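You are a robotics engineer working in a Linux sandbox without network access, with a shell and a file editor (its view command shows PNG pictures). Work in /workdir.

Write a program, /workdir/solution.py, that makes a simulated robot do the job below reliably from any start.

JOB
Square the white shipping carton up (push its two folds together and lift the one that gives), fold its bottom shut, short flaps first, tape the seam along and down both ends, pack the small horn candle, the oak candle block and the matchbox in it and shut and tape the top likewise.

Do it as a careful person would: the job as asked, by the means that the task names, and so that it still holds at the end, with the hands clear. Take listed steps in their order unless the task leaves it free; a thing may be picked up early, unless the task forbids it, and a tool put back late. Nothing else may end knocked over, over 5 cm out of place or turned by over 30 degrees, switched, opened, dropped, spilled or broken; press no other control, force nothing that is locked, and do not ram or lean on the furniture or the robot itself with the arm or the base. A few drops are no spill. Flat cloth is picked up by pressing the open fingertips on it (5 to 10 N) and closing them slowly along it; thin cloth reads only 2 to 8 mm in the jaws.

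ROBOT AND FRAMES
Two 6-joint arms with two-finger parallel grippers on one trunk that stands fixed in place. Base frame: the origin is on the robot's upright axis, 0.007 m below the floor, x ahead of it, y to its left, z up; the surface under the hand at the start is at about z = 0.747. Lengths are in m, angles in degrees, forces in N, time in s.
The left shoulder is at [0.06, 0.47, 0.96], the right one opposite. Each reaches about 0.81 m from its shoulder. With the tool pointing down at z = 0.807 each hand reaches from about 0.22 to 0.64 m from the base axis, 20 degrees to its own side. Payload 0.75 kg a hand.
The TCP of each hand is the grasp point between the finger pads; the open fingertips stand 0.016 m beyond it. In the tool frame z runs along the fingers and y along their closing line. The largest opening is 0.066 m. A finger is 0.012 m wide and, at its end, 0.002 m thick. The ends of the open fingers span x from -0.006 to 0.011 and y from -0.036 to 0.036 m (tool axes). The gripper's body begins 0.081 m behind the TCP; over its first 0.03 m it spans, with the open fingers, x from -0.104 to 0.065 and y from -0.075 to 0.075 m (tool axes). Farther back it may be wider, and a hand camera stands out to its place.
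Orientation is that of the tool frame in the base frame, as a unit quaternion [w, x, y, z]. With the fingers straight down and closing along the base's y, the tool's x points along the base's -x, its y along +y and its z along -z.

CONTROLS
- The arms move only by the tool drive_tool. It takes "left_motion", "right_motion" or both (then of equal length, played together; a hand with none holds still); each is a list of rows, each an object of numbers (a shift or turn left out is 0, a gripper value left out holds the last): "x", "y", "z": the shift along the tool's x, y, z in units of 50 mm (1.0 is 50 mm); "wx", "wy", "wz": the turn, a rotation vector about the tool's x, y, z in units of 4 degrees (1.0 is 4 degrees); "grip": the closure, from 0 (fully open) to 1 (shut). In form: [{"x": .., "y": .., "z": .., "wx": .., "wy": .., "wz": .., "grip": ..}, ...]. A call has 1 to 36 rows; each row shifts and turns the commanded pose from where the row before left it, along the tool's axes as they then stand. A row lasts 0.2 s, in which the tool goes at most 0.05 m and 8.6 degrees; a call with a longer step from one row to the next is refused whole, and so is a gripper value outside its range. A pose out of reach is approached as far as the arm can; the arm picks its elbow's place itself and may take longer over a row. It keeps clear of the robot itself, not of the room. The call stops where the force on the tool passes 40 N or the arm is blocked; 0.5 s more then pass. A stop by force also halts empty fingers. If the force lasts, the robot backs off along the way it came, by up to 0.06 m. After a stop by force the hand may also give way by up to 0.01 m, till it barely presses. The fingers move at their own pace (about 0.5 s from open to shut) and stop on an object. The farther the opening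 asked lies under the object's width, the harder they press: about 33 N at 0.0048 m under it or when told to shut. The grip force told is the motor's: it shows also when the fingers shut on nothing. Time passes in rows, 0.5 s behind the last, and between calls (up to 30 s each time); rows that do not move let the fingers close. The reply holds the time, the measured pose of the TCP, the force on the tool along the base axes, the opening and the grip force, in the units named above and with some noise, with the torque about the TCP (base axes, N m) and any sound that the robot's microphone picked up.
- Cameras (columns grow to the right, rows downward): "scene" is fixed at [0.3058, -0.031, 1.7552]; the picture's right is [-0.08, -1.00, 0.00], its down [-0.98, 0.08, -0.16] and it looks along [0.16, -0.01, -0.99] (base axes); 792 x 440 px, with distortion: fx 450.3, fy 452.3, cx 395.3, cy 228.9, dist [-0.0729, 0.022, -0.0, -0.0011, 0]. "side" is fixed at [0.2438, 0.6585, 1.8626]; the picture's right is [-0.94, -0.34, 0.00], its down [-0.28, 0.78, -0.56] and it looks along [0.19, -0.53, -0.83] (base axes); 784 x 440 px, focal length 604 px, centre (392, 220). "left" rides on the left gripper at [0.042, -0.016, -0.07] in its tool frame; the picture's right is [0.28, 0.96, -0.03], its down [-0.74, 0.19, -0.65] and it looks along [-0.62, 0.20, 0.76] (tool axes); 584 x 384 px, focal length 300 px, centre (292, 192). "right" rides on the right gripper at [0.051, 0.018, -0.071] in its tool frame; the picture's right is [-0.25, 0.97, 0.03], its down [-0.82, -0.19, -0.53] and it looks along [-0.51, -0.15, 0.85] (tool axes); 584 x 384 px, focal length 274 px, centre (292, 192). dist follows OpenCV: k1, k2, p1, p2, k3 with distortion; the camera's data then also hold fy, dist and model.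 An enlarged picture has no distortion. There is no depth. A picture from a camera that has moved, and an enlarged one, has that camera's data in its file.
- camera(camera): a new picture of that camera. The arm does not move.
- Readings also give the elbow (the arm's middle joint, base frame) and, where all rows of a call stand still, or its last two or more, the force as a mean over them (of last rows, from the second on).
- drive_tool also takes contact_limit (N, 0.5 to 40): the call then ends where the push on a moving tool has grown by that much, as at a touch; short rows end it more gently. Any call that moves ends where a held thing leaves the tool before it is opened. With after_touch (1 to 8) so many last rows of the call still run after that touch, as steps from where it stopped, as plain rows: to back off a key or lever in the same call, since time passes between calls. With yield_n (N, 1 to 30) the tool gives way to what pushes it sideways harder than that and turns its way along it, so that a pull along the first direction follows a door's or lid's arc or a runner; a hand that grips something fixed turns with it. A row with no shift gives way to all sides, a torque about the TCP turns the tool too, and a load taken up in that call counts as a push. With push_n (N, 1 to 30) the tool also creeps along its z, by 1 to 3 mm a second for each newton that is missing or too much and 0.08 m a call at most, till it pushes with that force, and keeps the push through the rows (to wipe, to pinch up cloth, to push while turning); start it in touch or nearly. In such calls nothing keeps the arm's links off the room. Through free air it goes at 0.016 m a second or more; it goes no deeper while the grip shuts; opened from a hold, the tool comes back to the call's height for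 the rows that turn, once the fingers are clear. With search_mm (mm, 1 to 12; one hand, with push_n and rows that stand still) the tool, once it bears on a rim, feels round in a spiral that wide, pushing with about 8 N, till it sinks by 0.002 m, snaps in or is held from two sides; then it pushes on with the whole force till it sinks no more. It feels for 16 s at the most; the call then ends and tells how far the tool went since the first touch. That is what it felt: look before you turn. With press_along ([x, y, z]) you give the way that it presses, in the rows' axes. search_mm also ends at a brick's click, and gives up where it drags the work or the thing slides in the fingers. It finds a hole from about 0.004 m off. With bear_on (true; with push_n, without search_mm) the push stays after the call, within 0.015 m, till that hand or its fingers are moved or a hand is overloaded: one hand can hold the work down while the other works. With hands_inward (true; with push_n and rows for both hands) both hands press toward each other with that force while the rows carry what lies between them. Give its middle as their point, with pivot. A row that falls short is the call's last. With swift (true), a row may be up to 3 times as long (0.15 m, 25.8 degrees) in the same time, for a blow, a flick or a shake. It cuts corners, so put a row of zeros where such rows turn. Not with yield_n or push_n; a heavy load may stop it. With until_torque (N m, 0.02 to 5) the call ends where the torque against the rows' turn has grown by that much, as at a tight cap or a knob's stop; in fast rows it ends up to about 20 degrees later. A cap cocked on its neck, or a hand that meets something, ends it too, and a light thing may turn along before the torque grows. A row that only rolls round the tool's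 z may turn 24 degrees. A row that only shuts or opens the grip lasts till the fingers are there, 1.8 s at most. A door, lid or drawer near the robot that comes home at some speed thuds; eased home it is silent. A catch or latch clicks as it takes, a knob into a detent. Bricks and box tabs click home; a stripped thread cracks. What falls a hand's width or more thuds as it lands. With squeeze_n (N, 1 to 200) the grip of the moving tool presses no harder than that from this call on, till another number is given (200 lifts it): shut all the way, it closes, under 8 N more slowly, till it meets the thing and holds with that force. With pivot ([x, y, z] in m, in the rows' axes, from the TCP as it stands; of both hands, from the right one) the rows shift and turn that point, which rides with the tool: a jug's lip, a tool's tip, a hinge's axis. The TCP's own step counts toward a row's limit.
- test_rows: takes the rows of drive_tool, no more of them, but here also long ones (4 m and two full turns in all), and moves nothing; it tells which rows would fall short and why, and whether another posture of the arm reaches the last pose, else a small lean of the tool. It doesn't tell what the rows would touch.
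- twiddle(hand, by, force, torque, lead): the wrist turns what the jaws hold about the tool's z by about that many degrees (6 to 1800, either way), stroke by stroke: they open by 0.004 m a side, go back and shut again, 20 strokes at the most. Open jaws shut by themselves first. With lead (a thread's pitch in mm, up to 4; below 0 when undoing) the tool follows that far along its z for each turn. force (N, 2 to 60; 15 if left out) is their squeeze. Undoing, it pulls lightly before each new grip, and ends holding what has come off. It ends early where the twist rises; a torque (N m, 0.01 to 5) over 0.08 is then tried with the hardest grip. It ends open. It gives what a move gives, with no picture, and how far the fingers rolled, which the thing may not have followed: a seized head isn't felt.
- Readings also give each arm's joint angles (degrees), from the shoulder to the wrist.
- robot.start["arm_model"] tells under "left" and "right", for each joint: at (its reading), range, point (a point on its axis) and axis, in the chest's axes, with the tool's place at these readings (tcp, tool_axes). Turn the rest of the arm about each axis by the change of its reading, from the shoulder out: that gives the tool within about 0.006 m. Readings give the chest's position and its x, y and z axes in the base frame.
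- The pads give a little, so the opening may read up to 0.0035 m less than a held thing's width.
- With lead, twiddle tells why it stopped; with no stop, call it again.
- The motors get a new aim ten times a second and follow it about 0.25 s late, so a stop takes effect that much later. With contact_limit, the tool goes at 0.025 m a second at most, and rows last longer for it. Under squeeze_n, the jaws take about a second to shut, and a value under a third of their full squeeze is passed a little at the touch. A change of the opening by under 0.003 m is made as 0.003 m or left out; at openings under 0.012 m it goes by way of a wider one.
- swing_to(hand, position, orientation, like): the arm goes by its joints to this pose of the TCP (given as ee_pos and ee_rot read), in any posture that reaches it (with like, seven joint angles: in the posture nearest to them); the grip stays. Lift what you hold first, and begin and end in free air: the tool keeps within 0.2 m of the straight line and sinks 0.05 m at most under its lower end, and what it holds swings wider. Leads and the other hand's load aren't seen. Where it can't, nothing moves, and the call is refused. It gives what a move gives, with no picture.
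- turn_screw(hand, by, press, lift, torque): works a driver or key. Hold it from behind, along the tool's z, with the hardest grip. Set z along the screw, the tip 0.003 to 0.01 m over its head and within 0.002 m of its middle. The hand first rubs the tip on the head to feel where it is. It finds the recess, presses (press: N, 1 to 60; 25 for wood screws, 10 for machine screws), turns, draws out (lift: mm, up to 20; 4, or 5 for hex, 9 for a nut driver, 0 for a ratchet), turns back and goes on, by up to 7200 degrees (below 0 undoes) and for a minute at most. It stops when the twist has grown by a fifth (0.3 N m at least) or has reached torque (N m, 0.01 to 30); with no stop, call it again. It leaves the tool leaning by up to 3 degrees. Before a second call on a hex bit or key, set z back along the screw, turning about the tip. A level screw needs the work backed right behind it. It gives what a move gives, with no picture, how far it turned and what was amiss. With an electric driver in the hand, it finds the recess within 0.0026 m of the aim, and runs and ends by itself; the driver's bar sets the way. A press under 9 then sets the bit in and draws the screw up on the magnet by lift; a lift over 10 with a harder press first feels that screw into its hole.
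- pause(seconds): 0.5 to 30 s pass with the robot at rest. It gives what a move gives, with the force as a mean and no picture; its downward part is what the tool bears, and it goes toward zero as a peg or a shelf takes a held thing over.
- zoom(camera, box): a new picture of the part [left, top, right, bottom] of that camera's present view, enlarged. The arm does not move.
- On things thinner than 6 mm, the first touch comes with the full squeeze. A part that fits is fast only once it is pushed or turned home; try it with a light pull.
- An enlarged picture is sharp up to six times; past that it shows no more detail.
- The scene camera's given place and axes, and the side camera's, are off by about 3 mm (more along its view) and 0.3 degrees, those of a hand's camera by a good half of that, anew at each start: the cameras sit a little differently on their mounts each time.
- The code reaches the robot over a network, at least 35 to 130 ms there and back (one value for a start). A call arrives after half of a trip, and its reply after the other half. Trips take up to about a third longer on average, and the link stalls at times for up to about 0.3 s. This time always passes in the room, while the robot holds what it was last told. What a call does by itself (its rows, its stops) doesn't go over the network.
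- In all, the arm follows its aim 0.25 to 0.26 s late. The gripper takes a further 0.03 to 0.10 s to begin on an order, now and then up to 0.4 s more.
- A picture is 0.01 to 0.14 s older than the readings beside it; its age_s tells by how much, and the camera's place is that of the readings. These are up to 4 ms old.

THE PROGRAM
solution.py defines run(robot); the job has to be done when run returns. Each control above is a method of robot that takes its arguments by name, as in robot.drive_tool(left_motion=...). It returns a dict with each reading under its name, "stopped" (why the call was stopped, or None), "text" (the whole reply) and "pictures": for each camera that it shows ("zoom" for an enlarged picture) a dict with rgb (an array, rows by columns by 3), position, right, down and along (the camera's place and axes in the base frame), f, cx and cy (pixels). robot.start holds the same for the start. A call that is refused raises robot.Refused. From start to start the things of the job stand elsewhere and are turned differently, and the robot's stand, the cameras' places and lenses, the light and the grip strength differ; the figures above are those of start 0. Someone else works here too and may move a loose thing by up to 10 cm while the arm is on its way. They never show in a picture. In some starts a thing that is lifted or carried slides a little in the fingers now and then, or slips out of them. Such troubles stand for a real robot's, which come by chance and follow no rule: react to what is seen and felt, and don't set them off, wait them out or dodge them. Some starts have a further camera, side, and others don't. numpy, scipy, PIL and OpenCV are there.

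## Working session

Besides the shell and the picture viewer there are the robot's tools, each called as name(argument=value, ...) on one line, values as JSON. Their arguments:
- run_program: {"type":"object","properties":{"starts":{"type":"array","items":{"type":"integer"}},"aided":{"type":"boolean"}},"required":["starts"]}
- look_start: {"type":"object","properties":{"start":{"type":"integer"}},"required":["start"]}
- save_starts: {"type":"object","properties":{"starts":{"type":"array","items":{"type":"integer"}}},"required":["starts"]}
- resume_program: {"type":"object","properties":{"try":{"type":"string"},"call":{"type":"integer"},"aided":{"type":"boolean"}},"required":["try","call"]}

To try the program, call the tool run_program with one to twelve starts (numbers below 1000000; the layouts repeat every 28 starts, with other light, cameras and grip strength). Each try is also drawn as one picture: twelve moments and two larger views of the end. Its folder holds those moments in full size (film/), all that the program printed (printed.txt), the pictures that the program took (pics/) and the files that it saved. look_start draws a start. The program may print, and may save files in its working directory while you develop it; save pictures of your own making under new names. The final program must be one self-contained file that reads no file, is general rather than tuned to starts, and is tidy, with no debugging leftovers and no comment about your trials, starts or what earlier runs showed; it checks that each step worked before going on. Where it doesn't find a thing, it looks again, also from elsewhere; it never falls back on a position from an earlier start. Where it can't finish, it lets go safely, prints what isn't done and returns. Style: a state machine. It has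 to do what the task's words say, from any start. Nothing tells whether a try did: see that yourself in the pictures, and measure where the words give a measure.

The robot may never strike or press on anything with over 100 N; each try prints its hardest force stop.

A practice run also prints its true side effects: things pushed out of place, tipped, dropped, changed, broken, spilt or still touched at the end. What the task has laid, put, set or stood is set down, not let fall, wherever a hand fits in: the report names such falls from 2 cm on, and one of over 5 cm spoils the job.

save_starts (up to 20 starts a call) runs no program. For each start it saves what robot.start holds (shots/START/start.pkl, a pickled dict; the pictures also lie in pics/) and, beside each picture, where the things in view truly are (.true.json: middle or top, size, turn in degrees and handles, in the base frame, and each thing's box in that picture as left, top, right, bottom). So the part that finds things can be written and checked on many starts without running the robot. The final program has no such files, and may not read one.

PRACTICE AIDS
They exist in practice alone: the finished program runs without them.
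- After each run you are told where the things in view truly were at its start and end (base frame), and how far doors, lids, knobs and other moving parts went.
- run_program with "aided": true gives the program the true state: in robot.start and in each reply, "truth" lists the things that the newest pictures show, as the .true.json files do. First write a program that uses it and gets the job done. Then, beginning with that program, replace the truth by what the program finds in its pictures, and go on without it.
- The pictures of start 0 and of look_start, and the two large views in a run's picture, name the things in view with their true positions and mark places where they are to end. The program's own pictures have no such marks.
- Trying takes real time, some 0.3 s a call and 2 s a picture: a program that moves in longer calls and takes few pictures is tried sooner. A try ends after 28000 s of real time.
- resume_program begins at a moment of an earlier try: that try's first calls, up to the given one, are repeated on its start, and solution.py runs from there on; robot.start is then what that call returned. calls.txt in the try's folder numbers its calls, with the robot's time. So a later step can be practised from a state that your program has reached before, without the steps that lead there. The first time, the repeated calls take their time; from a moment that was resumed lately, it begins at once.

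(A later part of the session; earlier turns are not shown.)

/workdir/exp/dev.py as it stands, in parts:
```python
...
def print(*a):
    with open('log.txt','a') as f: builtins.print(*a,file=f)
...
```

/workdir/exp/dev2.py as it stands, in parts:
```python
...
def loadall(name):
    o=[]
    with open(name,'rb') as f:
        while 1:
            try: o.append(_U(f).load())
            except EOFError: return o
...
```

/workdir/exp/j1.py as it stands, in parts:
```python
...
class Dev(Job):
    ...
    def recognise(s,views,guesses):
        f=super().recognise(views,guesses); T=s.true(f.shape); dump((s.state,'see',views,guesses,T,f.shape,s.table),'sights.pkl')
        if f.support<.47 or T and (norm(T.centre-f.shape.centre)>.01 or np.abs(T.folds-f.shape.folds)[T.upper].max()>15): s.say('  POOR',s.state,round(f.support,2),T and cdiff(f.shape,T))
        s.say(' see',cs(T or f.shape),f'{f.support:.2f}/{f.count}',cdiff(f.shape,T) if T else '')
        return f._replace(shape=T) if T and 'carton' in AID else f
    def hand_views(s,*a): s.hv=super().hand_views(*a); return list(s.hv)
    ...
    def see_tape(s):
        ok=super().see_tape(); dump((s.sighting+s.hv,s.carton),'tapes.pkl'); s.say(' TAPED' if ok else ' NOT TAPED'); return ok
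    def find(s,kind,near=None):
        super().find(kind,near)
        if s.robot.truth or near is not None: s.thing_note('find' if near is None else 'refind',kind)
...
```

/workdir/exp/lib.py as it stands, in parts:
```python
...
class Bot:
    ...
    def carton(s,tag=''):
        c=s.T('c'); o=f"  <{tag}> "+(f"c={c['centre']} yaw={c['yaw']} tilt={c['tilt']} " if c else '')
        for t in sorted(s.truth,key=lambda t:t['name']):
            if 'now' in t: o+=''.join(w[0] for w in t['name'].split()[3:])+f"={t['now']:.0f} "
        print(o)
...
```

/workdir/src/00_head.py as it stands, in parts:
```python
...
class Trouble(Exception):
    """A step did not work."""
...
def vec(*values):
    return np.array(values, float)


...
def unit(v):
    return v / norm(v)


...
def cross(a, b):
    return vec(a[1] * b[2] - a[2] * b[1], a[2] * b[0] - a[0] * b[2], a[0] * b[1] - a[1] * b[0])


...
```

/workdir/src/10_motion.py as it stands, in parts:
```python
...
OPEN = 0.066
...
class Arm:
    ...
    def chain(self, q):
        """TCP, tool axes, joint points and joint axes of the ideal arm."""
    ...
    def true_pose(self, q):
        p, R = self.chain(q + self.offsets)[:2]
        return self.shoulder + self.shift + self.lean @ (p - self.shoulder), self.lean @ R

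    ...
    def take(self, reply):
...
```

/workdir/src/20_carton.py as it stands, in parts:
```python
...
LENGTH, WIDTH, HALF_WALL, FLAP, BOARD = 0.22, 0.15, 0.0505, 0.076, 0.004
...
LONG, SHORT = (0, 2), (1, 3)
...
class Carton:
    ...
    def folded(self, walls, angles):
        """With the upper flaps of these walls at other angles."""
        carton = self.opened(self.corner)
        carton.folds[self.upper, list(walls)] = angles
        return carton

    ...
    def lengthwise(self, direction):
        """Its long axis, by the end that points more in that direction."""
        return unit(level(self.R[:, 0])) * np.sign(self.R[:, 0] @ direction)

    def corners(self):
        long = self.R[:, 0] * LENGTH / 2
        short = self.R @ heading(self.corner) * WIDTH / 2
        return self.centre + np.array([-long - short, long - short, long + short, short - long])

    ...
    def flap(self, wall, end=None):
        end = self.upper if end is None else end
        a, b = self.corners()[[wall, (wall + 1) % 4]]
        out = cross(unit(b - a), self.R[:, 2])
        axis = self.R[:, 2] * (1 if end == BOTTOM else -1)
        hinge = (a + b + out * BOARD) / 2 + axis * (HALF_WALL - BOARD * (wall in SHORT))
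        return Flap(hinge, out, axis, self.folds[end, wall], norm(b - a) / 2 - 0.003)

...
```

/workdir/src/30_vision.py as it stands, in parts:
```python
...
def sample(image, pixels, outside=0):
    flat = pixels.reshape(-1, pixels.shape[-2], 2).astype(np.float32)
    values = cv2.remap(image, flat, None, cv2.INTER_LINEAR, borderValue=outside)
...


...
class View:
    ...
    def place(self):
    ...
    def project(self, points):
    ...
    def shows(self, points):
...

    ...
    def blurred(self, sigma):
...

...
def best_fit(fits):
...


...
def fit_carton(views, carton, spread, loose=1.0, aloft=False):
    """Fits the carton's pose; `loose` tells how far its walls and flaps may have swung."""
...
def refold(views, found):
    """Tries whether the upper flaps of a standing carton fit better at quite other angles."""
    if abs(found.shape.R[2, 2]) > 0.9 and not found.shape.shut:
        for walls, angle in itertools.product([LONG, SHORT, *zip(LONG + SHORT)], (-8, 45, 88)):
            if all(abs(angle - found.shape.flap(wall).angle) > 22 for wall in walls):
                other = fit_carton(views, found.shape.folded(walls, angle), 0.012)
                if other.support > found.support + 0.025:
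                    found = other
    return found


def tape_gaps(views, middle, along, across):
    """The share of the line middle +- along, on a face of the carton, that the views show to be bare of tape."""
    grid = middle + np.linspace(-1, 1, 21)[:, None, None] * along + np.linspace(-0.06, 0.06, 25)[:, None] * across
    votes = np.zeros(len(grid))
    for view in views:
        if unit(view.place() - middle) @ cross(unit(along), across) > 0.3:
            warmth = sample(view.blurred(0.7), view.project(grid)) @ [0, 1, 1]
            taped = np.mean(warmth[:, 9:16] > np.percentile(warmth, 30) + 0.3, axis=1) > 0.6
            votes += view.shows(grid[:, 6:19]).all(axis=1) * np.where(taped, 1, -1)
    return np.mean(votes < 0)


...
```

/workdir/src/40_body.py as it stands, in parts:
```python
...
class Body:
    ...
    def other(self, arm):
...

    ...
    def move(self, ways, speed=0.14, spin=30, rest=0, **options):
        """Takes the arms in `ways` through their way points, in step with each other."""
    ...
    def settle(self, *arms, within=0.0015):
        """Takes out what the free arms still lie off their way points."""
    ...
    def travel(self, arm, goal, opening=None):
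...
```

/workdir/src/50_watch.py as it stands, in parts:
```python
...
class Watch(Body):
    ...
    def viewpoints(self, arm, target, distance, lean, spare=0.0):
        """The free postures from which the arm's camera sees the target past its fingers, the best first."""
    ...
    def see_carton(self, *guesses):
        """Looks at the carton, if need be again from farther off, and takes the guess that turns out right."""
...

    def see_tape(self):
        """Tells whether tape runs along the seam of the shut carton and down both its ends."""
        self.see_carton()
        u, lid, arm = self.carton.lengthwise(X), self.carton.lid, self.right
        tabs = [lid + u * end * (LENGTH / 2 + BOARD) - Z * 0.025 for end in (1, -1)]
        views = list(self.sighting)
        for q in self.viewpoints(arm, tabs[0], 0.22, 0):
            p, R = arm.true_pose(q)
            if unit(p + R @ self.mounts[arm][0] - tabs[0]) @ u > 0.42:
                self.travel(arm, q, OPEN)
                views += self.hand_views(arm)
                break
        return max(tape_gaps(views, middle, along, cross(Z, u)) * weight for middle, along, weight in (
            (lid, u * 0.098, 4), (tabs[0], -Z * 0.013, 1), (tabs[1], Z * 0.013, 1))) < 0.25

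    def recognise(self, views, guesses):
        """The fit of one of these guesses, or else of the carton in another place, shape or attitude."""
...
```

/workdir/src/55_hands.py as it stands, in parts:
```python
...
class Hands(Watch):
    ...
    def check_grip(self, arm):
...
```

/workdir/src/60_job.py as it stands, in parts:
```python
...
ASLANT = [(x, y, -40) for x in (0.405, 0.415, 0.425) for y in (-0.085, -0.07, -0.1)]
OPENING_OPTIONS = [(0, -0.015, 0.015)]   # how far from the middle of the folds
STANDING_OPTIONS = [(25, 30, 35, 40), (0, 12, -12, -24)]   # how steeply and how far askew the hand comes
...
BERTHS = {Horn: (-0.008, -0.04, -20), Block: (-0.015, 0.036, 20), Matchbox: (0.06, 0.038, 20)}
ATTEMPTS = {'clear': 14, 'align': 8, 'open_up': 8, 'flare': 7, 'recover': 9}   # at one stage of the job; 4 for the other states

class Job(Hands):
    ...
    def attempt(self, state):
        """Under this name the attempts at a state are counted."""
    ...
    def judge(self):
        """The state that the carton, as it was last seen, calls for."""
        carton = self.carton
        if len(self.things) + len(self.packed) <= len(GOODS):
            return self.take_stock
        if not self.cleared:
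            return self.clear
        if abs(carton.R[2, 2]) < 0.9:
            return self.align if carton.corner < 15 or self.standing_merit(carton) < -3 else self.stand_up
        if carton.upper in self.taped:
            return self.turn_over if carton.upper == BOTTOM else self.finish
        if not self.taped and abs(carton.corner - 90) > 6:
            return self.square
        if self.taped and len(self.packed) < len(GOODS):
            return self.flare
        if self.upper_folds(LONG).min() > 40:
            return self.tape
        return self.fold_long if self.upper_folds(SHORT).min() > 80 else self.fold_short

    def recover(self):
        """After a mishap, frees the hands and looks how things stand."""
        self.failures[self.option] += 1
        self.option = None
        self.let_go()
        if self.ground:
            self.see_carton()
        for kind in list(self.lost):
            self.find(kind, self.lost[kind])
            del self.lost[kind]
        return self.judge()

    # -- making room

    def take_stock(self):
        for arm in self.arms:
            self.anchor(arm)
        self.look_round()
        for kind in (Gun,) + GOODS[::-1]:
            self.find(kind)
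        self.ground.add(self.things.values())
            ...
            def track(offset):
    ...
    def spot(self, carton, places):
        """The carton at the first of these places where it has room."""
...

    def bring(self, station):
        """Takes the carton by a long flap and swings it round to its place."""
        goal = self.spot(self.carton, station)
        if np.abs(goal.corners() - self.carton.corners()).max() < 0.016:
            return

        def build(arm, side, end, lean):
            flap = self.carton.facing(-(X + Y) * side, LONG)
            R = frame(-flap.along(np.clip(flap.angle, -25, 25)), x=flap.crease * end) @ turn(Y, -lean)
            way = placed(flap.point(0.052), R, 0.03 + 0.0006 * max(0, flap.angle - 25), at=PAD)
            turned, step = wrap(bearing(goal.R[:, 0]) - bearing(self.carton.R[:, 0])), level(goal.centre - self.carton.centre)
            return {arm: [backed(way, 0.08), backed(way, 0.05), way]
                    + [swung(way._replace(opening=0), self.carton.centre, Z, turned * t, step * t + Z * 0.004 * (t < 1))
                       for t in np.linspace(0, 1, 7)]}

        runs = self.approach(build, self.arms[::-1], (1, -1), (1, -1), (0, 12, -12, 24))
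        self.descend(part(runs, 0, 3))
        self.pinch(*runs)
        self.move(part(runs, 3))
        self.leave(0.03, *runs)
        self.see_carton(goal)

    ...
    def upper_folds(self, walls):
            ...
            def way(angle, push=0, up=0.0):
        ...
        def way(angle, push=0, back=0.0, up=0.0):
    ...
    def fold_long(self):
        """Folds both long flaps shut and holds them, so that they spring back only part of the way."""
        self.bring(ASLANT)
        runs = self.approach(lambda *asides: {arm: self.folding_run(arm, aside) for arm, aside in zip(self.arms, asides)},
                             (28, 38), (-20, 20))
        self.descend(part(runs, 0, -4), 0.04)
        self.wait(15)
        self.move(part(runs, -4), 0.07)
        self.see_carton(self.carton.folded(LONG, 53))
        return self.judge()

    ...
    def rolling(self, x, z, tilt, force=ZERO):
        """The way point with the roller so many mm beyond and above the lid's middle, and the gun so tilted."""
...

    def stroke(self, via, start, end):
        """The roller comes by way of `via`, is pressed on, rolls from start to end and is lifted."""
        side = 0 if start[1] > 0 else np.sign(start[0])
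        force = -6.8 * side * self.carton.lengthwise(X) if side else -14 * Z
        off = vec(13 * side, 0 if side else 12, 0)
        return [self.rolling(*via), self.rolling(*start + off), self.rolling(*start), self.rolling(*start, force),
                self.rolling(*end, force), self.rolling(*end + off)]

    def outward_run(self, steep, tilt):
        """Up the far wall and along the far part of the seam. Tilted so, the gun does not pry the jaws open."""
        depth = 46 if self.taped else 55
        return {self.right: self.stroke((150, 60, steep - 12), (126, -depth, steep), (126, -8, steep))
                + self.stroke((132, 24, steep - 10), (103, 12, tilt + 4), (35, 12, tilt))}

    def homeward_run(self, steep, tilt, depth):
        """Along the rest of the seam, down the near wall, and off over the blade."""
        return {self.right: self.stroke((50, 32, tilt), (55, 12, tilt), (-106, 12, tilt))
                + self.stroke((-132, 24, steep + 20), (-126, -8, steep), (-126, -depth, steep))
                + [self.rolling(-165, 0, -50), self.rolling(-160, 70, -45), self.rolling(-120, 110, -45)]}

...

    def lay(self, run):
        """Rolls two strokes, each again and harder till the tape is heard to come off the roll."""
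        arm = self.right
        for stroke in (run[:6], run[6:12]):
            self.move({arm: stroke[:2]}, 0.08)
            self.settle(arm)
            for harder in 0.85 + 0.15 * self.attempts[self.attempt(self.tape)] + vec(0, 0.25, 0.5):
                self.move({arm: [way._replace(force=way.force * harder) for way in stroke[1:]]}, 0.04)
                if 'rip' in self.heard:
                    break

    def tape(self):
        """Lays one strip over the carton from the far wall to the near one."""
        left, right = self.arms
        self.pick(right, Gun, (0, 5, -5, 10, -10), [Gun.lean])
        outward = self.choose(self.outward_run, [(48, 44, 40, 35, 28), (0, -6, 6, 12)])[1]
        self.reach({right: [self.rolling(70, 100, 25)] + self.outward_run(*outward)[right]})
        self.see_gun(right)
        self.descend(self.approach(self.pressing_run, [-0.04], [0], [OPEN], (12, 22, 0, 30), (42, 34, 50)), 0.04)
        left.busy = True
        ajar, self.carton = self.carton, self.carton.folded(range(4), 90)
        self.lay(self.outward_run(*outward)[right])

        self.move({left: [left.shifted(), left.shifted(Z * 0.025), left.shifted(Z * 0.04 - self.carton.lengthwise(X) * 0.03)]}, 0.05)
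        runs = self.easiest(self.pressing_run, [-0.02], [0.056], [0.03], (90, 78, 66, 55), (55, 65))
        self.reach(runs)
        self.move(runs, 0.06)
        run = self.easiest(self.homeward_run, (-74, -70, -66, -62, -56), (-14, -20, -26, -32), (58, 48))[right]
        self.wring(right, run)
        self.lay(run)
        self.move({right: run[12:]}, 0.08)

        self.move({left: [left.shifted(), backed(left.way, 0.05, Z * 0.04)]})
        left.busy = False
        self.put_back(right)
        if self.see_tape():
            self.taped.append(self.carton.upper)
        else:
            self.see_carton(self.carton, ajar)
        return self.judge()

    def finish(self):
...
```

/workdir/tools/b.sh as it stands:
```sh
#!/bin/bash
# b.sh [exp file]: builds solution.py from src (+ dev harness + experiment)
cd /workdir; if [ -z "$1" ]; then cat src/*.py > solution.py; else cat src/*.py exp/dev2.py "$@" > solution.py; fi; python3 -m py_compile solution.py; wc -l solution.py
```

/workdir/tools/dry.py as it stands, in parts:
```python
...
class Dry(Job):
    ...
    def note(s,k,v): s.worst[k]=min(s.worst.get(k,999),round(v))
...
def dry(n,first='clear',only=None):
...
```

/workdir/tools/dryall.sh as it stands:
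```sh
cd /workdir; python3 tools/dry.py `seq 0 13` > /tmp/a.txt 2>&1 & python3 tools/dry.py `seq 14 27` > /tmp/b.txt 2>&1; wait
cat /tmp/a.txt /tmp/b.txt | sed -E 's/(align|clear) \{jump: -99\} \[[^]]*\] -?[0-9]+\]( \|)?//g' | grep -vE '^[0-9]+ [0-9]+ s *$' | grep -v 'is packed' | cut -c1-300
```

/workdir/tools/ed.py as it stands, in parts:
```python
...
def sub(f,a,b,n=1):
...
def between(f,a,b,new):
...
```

```bash
cd /workdir && sed -n 48,169p src/20_carton.py; cat tools/ed.py; cat tools/dry.py | head -80
```

```text
class Carton:
    """The tube of four walls with its eight flaps.

    Its x runs along the long walls and its z toward the bottom flaps; `corner` is the
    angle between its walls.
    """

    ink = vec(0.5, -0.4, -0.8)

    def __init__(self, centre, R, corner, folds=None):
        self.centre, self.R, self.corner = centre, R, corner
        self.folds = np.zeros((2, 4)) if folds is None else np.array(folds, float)

    @staticmethod
    def lying(centre, yaw, corner):
        return Carton(centre, frame(cross(heading(yaw), Z), y=Z), corner)

    def moved(self, Q, pivot, step=ZERO):
        return Carton(pivot + Q @ (self.centre - pivot) + step, Q @ self.R, self.corner, self.folds)

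    def nudged(self, x):
        """Shifted by x[:3], turned by x[3:6], opened by x[6] and with its flaps folded on by the rest."""
        rise = self.R[2] @ (heading(self.corner + x[6]) - heading(self.corner)) * WIDTH / 2
        return Carton(self.centre + x[:3] + Z * rise, exp_rot(np.radians(x[3:6])) @ self.R,
                      self.corner + x[6], self.folds + x[7:].reshape(2, 4))

    def resting(self, table):
        """Set level on the table."""
        up = max(np.vstack([self.R.T, -self.R.T]), key=lambda axis: axis[2])
        tilt = cross(up, Z)
        carton = self.moved(exp_rot(tilt / np.sinc(np.arcsin(norm(tilt)) / np.pi)), self.centre)
        lowest = min(box.centre[2] - np.abs(box.R[2]) @ box.half for box in carton.boxes)
        return carton.moved(np.eye(3), ZERO, Z * (table - lowest))

    def opened(self, corner):
        return Carton(self.centre, self.R, corner, self.folds)

    def folded(self, walls, angles):
        """With the upper flaps of these walls at other angles."""
        carton = self.opened(self.corner)
        carton.folds[self.upper, list(walls)] = angles
        return carton

    def stood(self, x, y, yaw):
        """Slid to that place and turned the shorter way till it runs along that yaw."""
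        return self.moved(turn(Z, wrap(yaw - bearing(self.R[:, 0]), 180)), self.centre, level(vec(x, y, 0) - self.centre))

    def tumbled(self):
        """The shapes in which it may come to rest after a mishap."""
        if self.folds.max() > 60:
            return [self.moved(turn(self.R[:, 0], roll), self.centre) for roll in (180, 90, 270)]
        return ([Carton(self.centre, np.eye(3), corner) for corner in (26, 90, 60, 125, 154)]
                + [Carton.lying(self.centre, 0, corner) for corner in (26, FLAT_CORNER, 14, 60, 90)])

    def lengthwise(self, direction):
        """Its long axis, by the end that points more in that direction."""
        return unit(level(self.R[:, 0])) * np.sign(self.R[:, 0] @ direction)

    def corners(self):
        long = self.R[:, 0] * LENGTH / 2
        short = self.R @ heading(self.corner) * WIDTH / 2
        return self.centre + np.array([-long - short, long - short, long + short, short - long])

    @property
    def upper(self):
        return BOTTOM if self.R[2, 2] > 0 else TOP

    @property
    def shut(self):
        return self.folds[self.upper].min() > 80

    def flap(self, wall, end=None):
        end = self.upper if end is None else end
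        a, b = self.corners()[[wall, (wall + 1) % 4]]
        out = cross(unit(b - a), self.R[:, 2])
        axis = self.R[:, 2] * (1 if end == BOTTOM else -1)
        hinge = (a + b + out * BOARD) / 2 + axis * (HALF_WALL - BOARD * (wall in SHORT))
        return Flap(hinge, out, axis, self.folds[end, wall], norm(b - a) / 2 - 0.003)

    def facing(self, direction, walls, end=None):
        return max((self.flap(wall, end) for wall in walls), key=lambda flap: flap.out @ direction)

    @property
    def lid(self):
        """The middle of its upper side when that is shut."""
        return self.centre + self.flap(0).axis * (HALF_WALL + BOARD / 2)

    @cached_property
    def boxes(self):
        """The walls, the bottom flaps and the top flaps."""
        walls, flaps = [], []
        for end, wall in itertools.product((BOTTOM, TOP), range(4)):
            f = self.flap(wall, end)
            flaps.append(Box(f.point(FLAP / 2), np.column_stack([f.crease, f.normal(), f.along()]),
                             vec(f.half, BOARD / 2, FLAP / 2)))
            if end == BOTTOM:
                height = (f.hinge - self.centre) @ f.axis
                walls.append(Box(f.hinge - f.axis * height, np.column_stack([f.crease, f.out, f.axis]),
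                                 vec(f.half + 0.003, BOARD / 2, height)))
        return walls + flaps

    @cached_property
    def faces(self):
        """The strokes round the panels' broad faces, and those faces' normals."""
        centres, axes, halves = (np.array(part)[PANEL_OF] for part in zip(*self.boxes))
        strokes = centres[:, None] + np.einsum('gij,gkj->gki', axes, PANEL_STROKES * halves[:, None])
        return strokes, axes[:, :, 1] * PANEL_STROKES[:, 0, 1:2]

    def outline(self, eye):
        return self.faces[0]

    def visible(self, strokes, eye):
        middles = strokes.mean(axis=1)
        rays = (eye - middles) / np.linalg.norm(eye - middles, axis=1)[:, None]
        height = PANEL_STROKES[:, :, 2].mean(axis=1)
        on_wall = PANEL_OF < 4
        end = np.where(on_wall, height < 0, PANEL_OF // 4 - 1)
        unbent = (np.where(on_wall, np.abs(height), -height) > 0.999) & (np.abs(self.folds[end, PANEL_OF % 4]) < 35)
        covered = (np.where(on_wall, np.abs(height), height) > 0.999) & (self.folds.min(axis=1)[end] > 80)
        seen = (np.sum(self.faces[1] * rays, axis=1) > 0.15) & ~unbent & ~covered
        seen[seen] = ~shadowed(middles[seen] + self.faces[1][seen] * 0.0005, rays[seen], self.boxes)
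        return seen
import re
def sub(f,a,b,n=1):
    p='/workdir/'+f; s=open(p).read()
    assert s.count(a)>=1,(f,a[:60]); assert n==0 or s.count(a)==n,(f,a[:60],s.count(a))
    open(p,'w').write(s.replace(a,b))
def between(f,a,b,new):
    p='/workdir/'+f; s=open(p).read(); assert s.count(a)==1,(f,a,s.count(a)); i=s.index(a); j=s.index(b,i+1) if b else len(s)
    open(p,'w').write(s[:i]+new+s[j:])
H,M,C,T,V,B,W,N,J=['src/'+x+'.py' for x in('00_head','10_motion','20_carton','25_things','30_vision','40_body','50_watch','55_hands','60_job')]
exec(open('/workdir/tools/env.py').read())
fit_carton=lambda v,g,*a,**k: Fit(g,1,100,None)
class FakeGround:
    def __init__(s,T,O):
        t=T.get('folded blue t-shirt'); s.y=t['centre'][1]-.12 if t else .25
        s.plain=(PLAN[...,1]>s.y+.31)&(PLAN[...,0]>.33)&(PLAN[...,0]<.65)
        s.room=np.minimum(s.y-PLAN[...,1],PLAN[...,0]-.27)
        g=PLAN[::5,::5].reshape(-1,3); g=g[(abs(g-t['centre'])[:,:2]<[.112,.094]).all(1)] if t else g[:0]; s.heaps=np.c_[g+Z*(O[2]+.025),np.full(len(g),.02)]
    def margin(s,p): return s.y-p[:,1]
    def add(s,t): pass
class Dry(Job):
    def __init__(s,n):
        super().__init__(start(n)); s.n=n; s.rows=0; s.reset(); O,u,a=LAY[n%28]['flat']; s.table=O[2]; T=truth0(n)
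        s.carton=Carton.lying(O+u*.185+Z*FLAT_HEIGHT,bearing(u),FLAT_CORNER); s.ground=FakeGround(T,O)
        s.things={k:truething(k,T[TN[k]]) for k in TN if TN[k] in T}
        if Gun not in s.things: s.things[Gun]=Gun(O+u*.5,turn(Z,bearing(u)+90))
        for a in s.arms: a.width=OPEN
    def reset(s): s.worst={}
    def note(s,k,v): s.worst[k]=min(s.worst.get(k,999),round(v))
    def play(s,steps,**o):
        n=len(next(iter(steps.values()))); s.rows+=n+3; free=sys._getframe(1).f_code.co_name =='follow'; s.heard='rip'
        for i in range(n):
            for a,st in steps.items():
                if not free: s.note('jump',-np.degrees(np.abs(st[i][0]-a.q).max()))
                a.q,a.way=st[i]; a.read=a.q
                if a.way.opening is not None: a.width=max(a.way.opening,a.grip.width if a.grip else .003)
                if not free: s.note('ease'+a.name[0],ease(a.q)); s.note('elb'+a.name[0],np.degrees(a.q[2]))
            if i%2 and i<n-1: continue
            B=[a.balls(a.q) for a in s.arms]; s.note('arms',1e3*ball_gap(*B)); B=np.vstack([b for b,a in zip(B,s.arms) if a in steps])
            s.note('plat',1e3*box_gap(B,[PLATFORM])); s.note('table',1e3*((B[:,2]-B[:,3]).min()-s.table))
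            if sys._getframe(2).f_code.co_name in('sweep','wring'): s.note('box',1e3*box_gap(B,s.carton.boxes))
        return True
    def wait(s,t): s.rows+=t*5
    def anchor(s,a): pass
    def see_gun(s,a): pass
    def swing(s,a,q): a.q=a.read=q
    def holds(s,a): return a.grip is not None
    def hand_views(s,*a): return []
    def room_views(s,*a): return []
    def see_thing(s,*a): return True
    def see_tape(s): return True
    def see_carton(s,*G):
        if sys._getframe(1).f_code.co_name!='align': return super().see_carton(*G)
        g=G[0]; k=s.option[0]; c=s.carton; s.carton=c.moved(turn(Z,k*wrap(bearing(g.R[:,0])-bearing(c.R[:,0]))),c.centre,k*level(g.centre-c.centre))
    def dragging_run(s,*a): s.last=0,a[2],a[1][-1]-a[1][0]; return super().dragging_run(*a)
    def drag(s,*a,**k): super().drag(*a,**k); s.worst['opt'].append(f'drag {s.last[2][:2].round(2)} {s.last[1]:.0f}'); s.note('jump',-99)
    def find(s,k,near): s.things[k]=s.things[k].nudged(vec(*s.last[2],s.last[1],0))
    def glance(s,*a): pass
    def recognise(s,v,g,aloft=0): return Fit(g[0],1,100,None)
    def choose(s,build,options,but=None):
        r=super().choose(build,options,but)
        if sys._getframe(1).f_code.co_name in('approach','easiest','tape'): s.worst.setdefault('opt',[]).append((round(r[0]),*[getattr(o,'name',o) for o in r[1]]))
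        return r
LIM=dict(jump=-26,easel=-1,easer=-1,elbl=37,elbr=37,arms=8,plat=4,table=-8,box=5)
def dry(n,first='clear',only=None):
    j=Dry(n); st=getattr(j,first); out=[]
    for _ in range(40):
        if not st: break
        j.reset(); name=st.__name__; j.attempts[j.attempt(st)]+=1
        try: st=st()
        except Trouble as e: out.append(f"{name} FAIL {e} {j.worst.get('opt')} L{traceback.extract_tb(e.__traceback__)[1].lineno}"); break
        bad={k:v for k,v in j.worst.items() if k in LIM and v<LIM[k]}
        if bad or only: out.append(f"{name} {bad} {j.worst.get('opt','')}".replace("'",''))
    print(n,round(j.rows/5),'s',' | '.join(out))
if __name__=='__main__':
    for n in sys.argv[1:]: dry(int(n),only=len(sys.argv)==2)
```

```bash
cd /workdir && cp -r src exp/bak064 && cat > /tmp/e.py <<'E'
exec(open('/workdir/tools/ed.py').read())
between(J,"    def stroke(self, via, start, end):","    def outward_run",'''    def stroke(self, via, *track):
        """The roller comes by way of `via`, is pressed on, rolls along the track and is lifted."""
        side = 0 if track[0][1] > 0 else np.sign(track[0][0])
        force = -6.8 * side * self.carton.lengthwise(X) if side else -14 * Z
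        off = vec(13 * side, 0 if side else 12, 0)
        return [self.rolling(*via), self.rolling(*track[0] + off), self.rolling(*track[0]),
                *(self.rolling(*point, force) for point in track), self.rolling(*track[-1] + off)]

''')
sub(J,'''"""Along the rest of the seam, down the near wall, and off over the blade."""''','''"""Along the rest of the seam, down the near wall and back up to its edge, and off over the blade."""''')
sub(J,"self.stroke((-132, 24, steep + 20), (-126, -8, steep), (-126, -depth, steep))","self.stroke((-140, 24, steep + 20), *((-126, z, steep) for z in (-24, -depth, -7)))")
between(J,"    def lay(self, run):","    def tape(self):",'''    def lay(self, *strokes):
        """Rolls each stroke, again and harder till the tape is heard to come off the roll."""
        arm = self.right
        for stroke in strokes:
            self.move({arm: stroke[:2]}, 0.08)
            self.settle(arm)
            for harder in 0.85 + 0.15 * min(self.attempts[self.attempt(self.tape)], 3) + vec(0, 0.25, 0.5):
                self.move({arm: [way._replace(force=way.force * harder) for way in stroke[1:]]}, 0.04)
                self.check_grip(arm)
                if 'rip' in self.heard:
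                    break
            else:
                raise Trouble('the tape does not take')

''')
sub(J,"""        ajar, self.carton = self.carton, self.carton.folded(range(4), 90)
        self.lay(self.outward_run(*outward)[right])
""","""        self.carton = self.carton.folded(range(4), 90)
        run = self.outward_run(*outward)[right]
        self.lay(run[:6], run[6:])
""")
sub(J,"""        self.lay(run)
        self.move({right: run[12:]}, 0.08)
""","""        self.lay(run[:6], run[6:-3])
        self.move({right: run[-3:]}, 0.08)
""")
sub(J,"""        if self.see_tape():
            self.taped.append(self.carton.upper)
        else:
            self.see_carton(self.carton, ajar)
        return self.judge()
""","""        self.review()
        return self.judge()
""")
sub(J,"""        if self.ground:
            self.see_carton()
        for kind in list(self.lost):
            self.find(kind, self.lost[kind])
            del self.lost[kind]
        return self.judge()
""","""        if self.ground:
            self.review()
        for kind in list(self.lost):
            self.find(kind, self.lost[kind])
            del self.lost[kind]
        return self.judge()

    def review(self):
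        \"\"\"Looks at the carton; if it was being taped, also whether it stays shut and the tape is whole.\"\"\"
        if not self.carton.shut or self.carton.upper in self.taped:
            return self.see_carton()
        self.see_carton(self.carton, self.carton.folded(LONG, AJAR))
        if self.carton.shut and self.see_tape():
            self.taped.append(self.carton.upper)
""")
sub(J,"self.see_carton(self.carton.folded(LONG, 53))","self.see_carton(self.carton.folded(LONG, AJAR))")
sub(J,"OPENING_OPTIONS = [","AJAR = 53   # folded long flaps spring back to this angle\nOPENING_OPTIONS = [")
sub(J,"'flare': 7, 'recover': 9}","'flare': 7, 'tape': 6, 'recover': 9}")
sub(J,"""        if self.upper_folds(LONG).min() > 40:
            return self.tape""","""        if carton.shut or self.upper_folds(LONG).min() > 40 and self.astray(ASLANT) < 0.035:
            return self.tape""")
sub(J,'''    def bring(self, station):
        """Takes the carton by a long flap and swings it round to its place."""
        goal = self.spot(self.carton, station)
        if np.abs(goal.corners() - self.carton.corners()).max() < 0.016:
            return
''','''    def astray(self, station):
        return np.abs(self.spot(self.carton, station).corners() - self.carton.corners()).max()

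    def bring(self, station):
        """Takes the carton by a long flap and swings it round to its place."""
        if self.astray(station) < 0.016:
            return
        goal = self.spot(self.carton, station)
''')
between(W,"    def see_tape(self):","    def recognise(",'''    def see_tape(self):
        """Tells whether tape runs along the seam of the carton, just seen shut, and down both its ends."""
        u, lid = self.carton.lengthwise(X), self.carton.lid
        views, gaps = list(self.sighting), []
        for arm, end in ((self.right, 1), (self.left, -1)):
            tab = lid + u * end * (LENGTH / 2 + BOARD) - Z * 0.025
            for q in self.viewpoints(arm, tab, 0.22, 0):
                p, R = arm.true_pose(q)
                if unit(p + R @ self.mounts[arm][0] - tab) @ u * end > 0.42:
                    self.travel(arm, q, OPEN)
                    views += self.hand_views(arm)
                    break
            gaps.append(tape_gaps(views, tab, -Z * end * 0.013, cross(Z, u)))
        return max(gaps) < 0.25 and tape_gaps(views, lid, u * 0.098, cross(Z, u)) < 0.06

''')
E
python3 /tmp/e.py && cat > /tmp/t.py <<'E'
exec(open('/workdir/tools/env.py').read())
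def votes(views, middle, along, across):
    grid = middle + np.linspace(-1, 1, 21)[:, None, None] * along + np.linspace(-0.06, 0.06, 25)[:, None] * across
    votes = np.zeros(len(grid)); seen=votes.copy()
    for view in views:
        if unit(view.place() - middle) @ cross(unit(along), across) > 0.3:
            warmth = sample(view.blurred(0.7), view.project(grid)) @ [0, 1, 1]
            taped = np.mean(warmth[:, 9:16] > np.percentile(warmth, 30) + 0.3, axis=1) > 0.6
            s=view.shows(grid[:, 6:19]).all(axis=1); votes += s* np.where(taped, 1, -1); seen+=s
    return ''.join('?' if not s else '#' if v>0 else '0' if v==0 else '.' for v,s in zip(votes,seen))
for r in sorted(glob.glob('/workdir/runs/*/tapes.pkl')):
    for vs,c in loadall(r):
        u=c.lengthwise(X); a=cross(Z,u); lid=c.lid
        o=[votes(vs,lid+u*e*(LENGTH/2+BOARD)-Z*.025,-Z*e*.013,a) for e in (1,-1)]+[votes(vs,lid,u*.098,a)]
        if set(''.join(o))!={'#'}: print(r.split('/')[-2],'BT'[c.upper],len(vs),*o)
E
bash tools/b.sh exp/j1.py; python3 /tmp/t.py
```

```text
2491 solution.py
058_start140 B 5 ##################### ????????????????????? #####################
058_start141 T 5 ????????????######### ##################### #####################
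058_start146 T 5 ##################### ################..... ...##################
058_start148 T 5 ##################### ..............####### #####################
062_start178 B 5 ..................... ????????????????????? .....................
062_start179 B 5 ##################### ????????????????????? #####################
062_start179 T 5 ##################### ................##### #####################
062_start179 T 5 ##################### ................##### #####################
062_start179 T 5 ##################### ................##### #####################
062_start180 T 5 ##################### ..................... ...........##########
062_start180 T 5 ##################### ..................... #####################
062_start180 T 5 ##################### ..............0###### #####################
062_start180 T 5 ##################### ..............0###### #####################
```

```bash
cd /workdir && cat > /tmp/e.py <<'E'
exec(open('/workdir/tools/ed.py').read())
sub(V,'''def tape_gaps(views, middle, along, across):
    """The share of the line middle +- along, on a face of the carton, that the views show to be bare of tape."""''','''def tape_votes(views, middle, along, across):
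    """For points of the line middle +- along, on a face of the carton: how many more views show tape than none."""''')
sub(V,"    return np.mean(votes < 0)\n","    return votes\n")
between(W,"    def see_tape(self):","    def recognise(",'''    def see_tape(self):
        """Tells whether tape runs along the seam of the carton, just seen shut, and down both its ends."""
        u, lid = self.carton.lengthwise(X), self.carton.lid
        views = list(self.sighting)
        for arm, end in ((self.right, 1), (self.left, -1)):
            tab = lid + u * end * (LENGTH / 2 + BOARD) - Z * 0.025
            line = tab, -Z * end * 0.013, cross(Z, u)

            def faces_tab(q):
                p, R = arm.true_pose(q)
                return unit(p + R @ self.mounts[arm][0] - tab) @ u * end > 0.42

            for q in itertools.islice(filter(faces_tab, self.viewpoints(arm, tab, 0.22, 0)), 0, 9, 3):
                if tape_votes(views, *line).all():
                    break
                self.travel(arm, q, OPEN)
                views += self.hand_views(arm)
            if np.mean(tape_votes(views, *line) > 0) < 0.75:
                return False
        return np.mean(tape_votes(views, lid, u * 0.098, cross(Z, u)) < 0) < 0.06

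''')
sub('tools/dry.py',"    def see_tape(s): return True\n",'''    def see_tape(s):
        u,lid=s.carton.lengthwise(X),s.carton.lid
        for arm,end in ((s.right,1),(s.left,-1)):
            tab=lid+u*end*(LENGTH/2+BOARD)-Z*.025
            def ok(q):
                p,R=arm.true_pose(q); return unit(p+R@s.mounts[arm][0]-tab)@u*end>.42
            Q=list(itertools.islice(filter(ok,s.viewpoints(arm,tab,.22,0)),9)); s.note('views',len(Q))
            if Q: s.travel(arm,Q[0],OPEN)
        return True
''')
sub('tools/dry.py',"LIM=dict(","LIM=dict(views=4,")
E
python3 /tmp/e.py && bash tools/b.sh exp/j1.py && time bash tools/dryall.sh
```

```text
2497 solution.py
real	1m24.190s
user	2m45.635s
sys	0m0.318s
```

```bash
cd /workdir && cat > tools/refoldlog.py <<'E'
exec(open('/workdir/tools/env.py').read())
import pickle
rows=[]
for r in sys.argv[2:]:
  for f in sorted(glob.glob(f'/workdir/runs/{r}*/sights.pkl')):
    for state,kind,views,guesses,T,shape,table in loadall(f):
        if kind!='see' or T is None or abs(T.R[2,2])<.9: continue
        if state not in('fold_long','fold_short','flare','recover','tape','square'): continue
        found=best_fit(fit_carton(views,g,.02) for g in guesses)
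        if found.shape.shut: continue
        err=lambda c: np.abs(c.folds-T.folds)[T.upper].max()
        for walls, angle in itertools.product([LONG, SHORT, *zip(LONG + SHORT)], (-8, 45, 88)):
            if all(abs(angle - found.shape.flap(wall).angle) > 22 for wall in walls):
                o=fit_carton(views, found.shape.folded(walls, angle), 0.012)
                if o.support>found.support+.01:
                    print(f.split('/')[-2][-7:],state,walls,angle,f'{found.support:.2f}/{found.count} ({found.support*found.count:.0f}) e{err(found.shape):.0f} -> {o.support:.2f}/{o.count} ({o.support*o.count:.0f}) e{err(o.shape):.0f}',flush=True)
E
(python3 tools/refoldlog.py 0 062 > /tmp/r1.txt 2>&1 &) ; timeout 560 python3 tools/refoldlog.py 0 058 > /tmp/r2.txt 2>&1; cat /tmp/r1.txt /tmp/r2.txt | cut -c1-120 | head -50
```

```text
tart180 fold_long (3,) -8 0.70/242 (169) e1 -> 0.73/198 (144) e108
tart181 fold_long (3,) -8 0.60/185 (110) e1 -> 0.65/161 (104) e100
tart183 fold_long (1,) -8 0.65/251 (163) e4 -> 0.69/197 (136) e106
tart141 fold_long (3,) -8 0.71/252 (178) e0 -> 0.73/215 (156) e92
tart149 fold_long (3,) -8 0.58/294 (169) e1 -> 0.59/264 (155) e105
```

```bash
cd /workdir && cat > /tmp/e.py <<'E'
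exec(open('/workdir/tools/ed.py').read())
sub(V,"if other.support > found.support + 0.025:","if other.support > found.support + 0.025 and other.support * other.count > found.support * found.count:")
E
python3 /tmp/e.py; bash tools/b.sh exp/j1.py
cat > /tmp/t.py <<'E'
exec(open('/workdir/tools/env.py').read())
# shut vs ajar guess on taped cartons
for r in sorted(glob.glob('/workdir/runs/*/tapes.pkl')):
    o=[]
    for vs,c in loadall(r):
        a=fit_carton(vs[:-1],c,.02); b=fit_carton(vs[:-1],c.folded(LONG,53),.02)
        o.append(f'{a.support:.2f}/{b.support:.2f}{b.shape.folds[c.upper][[0,2]].round().astype(int)}')
    print(r.split('/')[-2][-3:],*o)
E
python3 /tmp/t.py; grep -n "" runs/062_start181/log.txt | sed -n '/ tape$/,/TAPED/p' | cut -c1-250 | head -30; sed -n 50,70p src/10_motion.py; sed -n 157,174p src/10_motion.py
```

```text
2497 solution.py
140 0.67/0.44[62 58] 0.63/0.37[58 62]
141 0.61/0.43[58 60] 0.61/0.40[58 58]
146 0.59/0.42[40 55] 0.60/0.41[64 51] 0.57/0.44[64 51]
147 0.62/0.40[60 41] 0.61/0.40[65 60]
148 0.58/0.43[57 45] 0.57/0.34[58 43] 0.59/0.34[59 41]
149 0.61/0.42[52 50] 0.55/0.33[50 52]
178 0.48/0.63[54 54]
179 0.66/0.45[55 48] 0.62/0.40[65 48] 0.63/0.41[65 47] 0.61/0.39[65 46]
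180 0.63/0.48[57 45] 0.61/0.36[43 59] 0.58/0.39[43 59] 0.63/0.42[43 58] 0.61/0.43[44 58]
181 0.66/0.43[62 39] 0.62/0.39[60 60]
183 0.61/0.41[58 62] 0.59/0.33[59 58]
195 0.59/0.38[59 43] 0.55/0.32[42 59]
23:323 t539 tape
24:  ! 324 the right forearm leant on something, up to 11 N
25:  ! 325 the right forearm leant on something, up to 11 N
26:STOPPED 328 548.9 stopped in row 3 (right hand): the arm was blocked; the commanded pose is now the measured one
27:  ! 328 the right forearm leant on something, up to 21 N
28:330 t551 TROUBLE stopped in row 3 (right hand): the arm was blocked; the commanded pose is now the measured one ['pick', 'approach', 'hover', 'move', 'play', 'play']
29:330 t551 recover
30:STOPPED 335 556.1 stopped in row 5 (right hand): the arm was blocked; the commanded pose is now the measured one
31:  ! 335 the right forearm leant on something, up to 20 N
32:344 t564  see [406 -83 870] y-40 th87 [53 90 53 90  0  0  2  0] 0.62/224 d[1 0 0] r[0 0 0] c-0 f[ 0  1  1 -1]
33:344 t564 tape
34:  ! 345 the right forearm leant on something, up to 22 N
35:  ! 346 the right forearm leant on something, up to 15 N
36:  ! 349 the right forearm leant on something, up to 20 N
37:366 t600  gun seen [ 6 -1  2] roller [ 5 -2 -2] [[-2, 0, -2], [0, 0, -2]]
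38:  ! 378 heard: rip
39:  ! 386 heard: rip, rip, rip
40:  ! 401 heard: rip, rip, rip, rip
41:  ! 409 heard: rip, rip
42:  ! 411 heard: snap
43:428 t695  see [406 -84 870] y-40 th87 [90 90 90 90  1  0  1  0] 0.66/175 d[1 1 0] r[1 0 0] c0 f[0 0 0 0]
44:431 t699  TAPED
69:692 t1133 tape
70:STOPPED 693 1140.8 stopped in row 18 (right hand): the arm was blocked; the commanded pose is now the measured one
71:  ! 693 the right forearm leant on something, up to 21 N
72:695 t1142 TROUBLE stopped in row 18 (right hand): the arm was blocked; the commanded pose is now the measured one ['pick', 'approach', 'reach', 'travel', 'sweep', 'follow', 'play', 'play']
73:695 t1142 recover
74:  ! 699 the right forearm leant on something, up to 4 N
75:STOPPED 700 1147.5 stopped in row 4 (right hand): the arm was blocked; the commanded pose is now the measured one
76:  ! 700 the right forearm leant on something, up to 21 N

def rot_z(a):
    c, s = np.cos(a), np.sin(a)
    return np.array([[c, -s, 0], [s, c, 0], [0, 0, 1]])


@lru_cache(maxsize=64)
def hand_balls(opening):
    """Balls (x, y, z, radius in the tool frame) that fill the gripper."""
    finger = [(5, 1, 12, 5), (4, 4, 1, 8), (-4, 7, -14, 9), (8, 7, -14, 9), (-12, 10, -30, 11), (9, 10, -30, 11),
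              (-19, 12, -45, 12), (15, 12, -45, 12), (-12, 14, -62, 12), (8, 14, -62, 12)]
    balls = [(x, side * (y + 500 * opening), z, r) for side in (-1, 1) for x, y, z, r in finger]
    balls += [(x, y, -85, 15) for x in (-12, 4) for y in (-63, -42, 42, 63)]
    balls += [(x, y, -85, 15) for x in (-22, 15) for y in (-20, 0, 20)]
    balls += [(x, y, z, 18) for x, z in ((-78, -118), (-97, -110)) for y in (-11, 11)]
    balls += [(-55, 0, -120, 15), (53, -16, -80, 14), (53, 16, -80, 14), (-10, 0, -115, 32), (0, 0, -155, 36),
              (0, 0, -200, 40)]
    return np.array(balls) / 1000


class Arm:
    def balls(self, q, opening=None):
        """Balls that fill the arm, and last what it holds, in the base frame."""
        p, R, points, _ = self.chain(q + self.offsets)
        local = hand_balls(self.width if opening is None else opening)
        if self.grip is not None:
            local = np.vstack([local, self.grip.balls])
        t = np.linspace(0, 0.85, 7)[:, None]
        links = points[2] + np.vstack([(points[0] - points[2]) * t[::-1], (points[3] - points[2]) * t])
        centres = (np.vstack([links, p + local[:, :3] @ R.T]) - self.shoulder) @ self.lean.T
        return np.c_[centres + self.shoulder + self.shift, np.r_[np.full(14, 0.04), local[:, 3]]]

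    def ideal_hand(self, q):
        """Balls that fill the gripper to its corners and the wrist's motor, where the robot takes them to be."""
        p, R, points, axes = self.chain(q)
        local = np.vstack([hand_balls(OPEN), RAIL_CORNERS])
        motor = points[3] + WRIST_MOTOR[:, :3] @ frame(R[:, 2], y=axes[4]).T
        return np.c_[np.vstack([p + local[:, :3] @ R.T, motor]), np.r_[local[:, 3], WRIST_MOTOR[:, 3]]]
```

```bash
cd /workdir && cat > /tmp/t.py <<'E'
exec(open('/workdir/tools/env.py').read())
run='062_start181'
L=loadall(f'/workdir/runs/{run}/rec.pkl')
views=loadall(f'/workdir/runs/{run}/guns.pkl')[0][0]
arm=[a for a,_,_ in views[0].postures][1]
for i in list(range(321,352))+list(range(690,742)):
    if 'left_ee_pos' not in L[i][2] or L[i][0]!='drive_tool': continue
    q0=arm.read.copy(); arm.take(L[i][2])
    if np.abs(q0-arm.read).max()<.002: continue
    p,R,P,_=arm.chain(arm.read); t=L[i][2]['text']
    print(i,'elb',(P[2]*1e3).round(),'wr',(P[3]*1e3).round(),'tcp',(p*1e3).round(),np.degrees(arm.read).round(),'LEAN' if 'leant' in t else '')
E
python3 /tmp/t.py; ls runs/062_start181 | head -30; ls runs/062_start181/film
```

```text
324 elb [ 204. -585. 1204.] wr [ 378. -723. 1003.] tcp [ 448. -622.  845.] [ -39.   26.  106.   45.   60. -126.] LEAN
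328 elb [ 212. -591. 1196.] wr [ 379. -723.  985.] tcp [ 448. -621.  827.] [ -38.   28.  107.   46.   58. -126.] LEAN
333 elb [ 213. -591. 1196.] wr [ 379. -723.  983.] tcp [ 448. -621.  826.] [ -38.   28.  107.   46.   58. -127.] 
334 elb [ 213. -591. 1195.] wr [ 379. -722.  982.] tcp [ 447. -620.  825.] [ -38.   28.  107.   46.   58. -127.] 
335 elb [ 205. -584. 1204.] wr [ 382. -722. 1006.] tcp [ 445. -615.  849.] [ -38.   26.  106.   44.   63. -124.] LEAN
339 elb [  67. -462. 1266.] wr [ 257. -234. 1305.] tcp [ 292. -185. 1114.] [50. -9. 92.  1. 80.  2.] 
345 elb [ 214. -586. 1198.] wr [ 398. -724. 1005.] tcp [ 456. -618.  847.] [ -37.   28.  102.   42.   64. -127.] LEAN
349 elb [ 229. -594. 1183.] wr [ 390. -713.  959.] tcp [ 456. -609.  802.] [ -36.   32.  106.   48.   56. -130.] LEAN
350 elb [ 230. -595. 1182.] wr [ 390. -713.  957.] tcp [ 455. -610.  799.] [ -36.   32.  106.   47.   56. -130.] 
351 elb [ 229. -594. 1182.] wr [ 390. -712.  958.] tcp [ 455. -609.  800.] [ -36.   32.  106.   48.   56. -129.] 
693 elb [ 214. -585. 1198.] wr [ 398. -723. 1006.] tcp [ 453. -618.  846.] [ -37.   28.  102.   41.   64. -124.] LEAN
698 elb [ 214. -585. 1198.] wr [ 398. -723. 1006.] tcp [ 454. -618.  845.] [ -37.   28.  102.   41.   64. -124.] 
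699 elb [ 214. -585. 1198.] wr [ 399. -723. 1006.] tcp [ 453. -618.  846.] [ -37.   28.  102.   41.   64. -124.] LEAN
700 elb [ 211. -582. 1201.] wr [ 401. -723. 1016.] tcp [ 453. -617.  855.] [ -37.   27.  101.   40.   66. -123.] LEAN
704 elb [  68. -461. 1266.] wr [ 259. -232. 1231.] tcp [ 294. -184. 1040.] [ 50.  -9. 106.   1.  66.   2.] 
710 elb [ 194. -583. 1211.] wr [ 359. -721. 1002.] tcp [ 437. -628.  843.] [ -40.   24.  110.   47.   57. -124.] LEAN
717 elb [ 186. -575. 1218.] wr [ 360. -721. 1023.] tcp [ 434. -624.  864.] [ -40.   21.  110.   44.   60. -121.] LEAN
721 elb [  68. -460. 1266.] wr [ 260. -233. 1231.] tcp [ 296. -185. 1040.] [ 50.  -9. 106.   1.  66.   2.] 
727 elb [ 224. -588. 1190.] wr [ 416. -726. 1006.] tcp [ 463. -614.  848.] [ -36.   30.   98.   40.   68. -128.] LEAN
731 elb [ 231. -595. 1180.] wr [ 408. -724.  975.] tcp [ 458. -613.  817.] [ -36.   33.  101.   42.   63. -129.] LEAN
736 elb [ 232. -595. 1180.] wr [ 408. -724.  974.] tcp [ 458. -612.  816.] [ -36.   33.  101.   42.   63. -130.] 
738 elb [ 226. -590. 1188.] wr [ 412. -724.  994.] tcp [ 456. -610.  837.] [ -36.   31.   99.   40.   67. -127.] LEAN
741 elb [ 226. -590. 1188.] wr [ 412. -724.  995.] tcp [ 456. -610.  837.] [ -36.   31.   99.   40.   67. -127.] 
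calls.txt
film
film.png
guns.pkl
log.txt
pics
printed.txt
rec.pkl
sights.pkl
solution.py
state_101_clear_152.7.pkl
state_121_clear_176.7.pkl
state_151_align_228.9.pkl
state_151_clear_228.9.pkl
state_172_align_260.9.pkl
state_172_open_up_260.9.pkl
state_195_stand_up_318.0.pkl
state_222_square_352.8.pkl
state_246_fold_short_390.4.pkl
state_284_fold_long_465.7.pkl
state_323_tape_538.7.pkl
state_330_recover_550.6.pkl
state_344_tape_563.7.pkl
state_431_turn_over_698.8.pkl
state_468_flare_764.3.pkl
state_496_flare_805.3.pkl
state_544_flare_873.5.pkl
state_544_pack_873.5.pkl
state_571_pack_915.6.pkl
state_58_clear_79.8.pkl
00_0s.png
01_118s.png
02_326s.png
03_625s.png
04_654s.png
05_781s.png
06_1126s.png
07_1252s.png
08_1269s.png
09_1280s.png
10_1293s.png
11_1343s.png
```

```bash
cd /workdir && ls runs/062_start181/pics | head -8; python3 - <<'E'
import cv2,glob,numpy as np
fs=sorted(glob.glob('/workdir/runs/062_start181/pics/000_s*.png'))
print(fs)
ims=[cv2.resize(cv2.imread(f),(790,440)) for f in fs]+[cv2.resize(cv2.imread('/workdir/runs/062_start181/film/06_1126s.png'),(660,440))]
cv2.imwrite('/workdir/v/a.jpg',np.hstack(ims))
E
```

```text
000_left.json
000_left.png
000_right.json
000_right.png
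000_scene.json
000_scene.png
000_side.json
000_side.png
['/workdir/runs/062_start181/pics/000_scene.png', '/workdir/runs/062_start181/pics/000_side.png']
```

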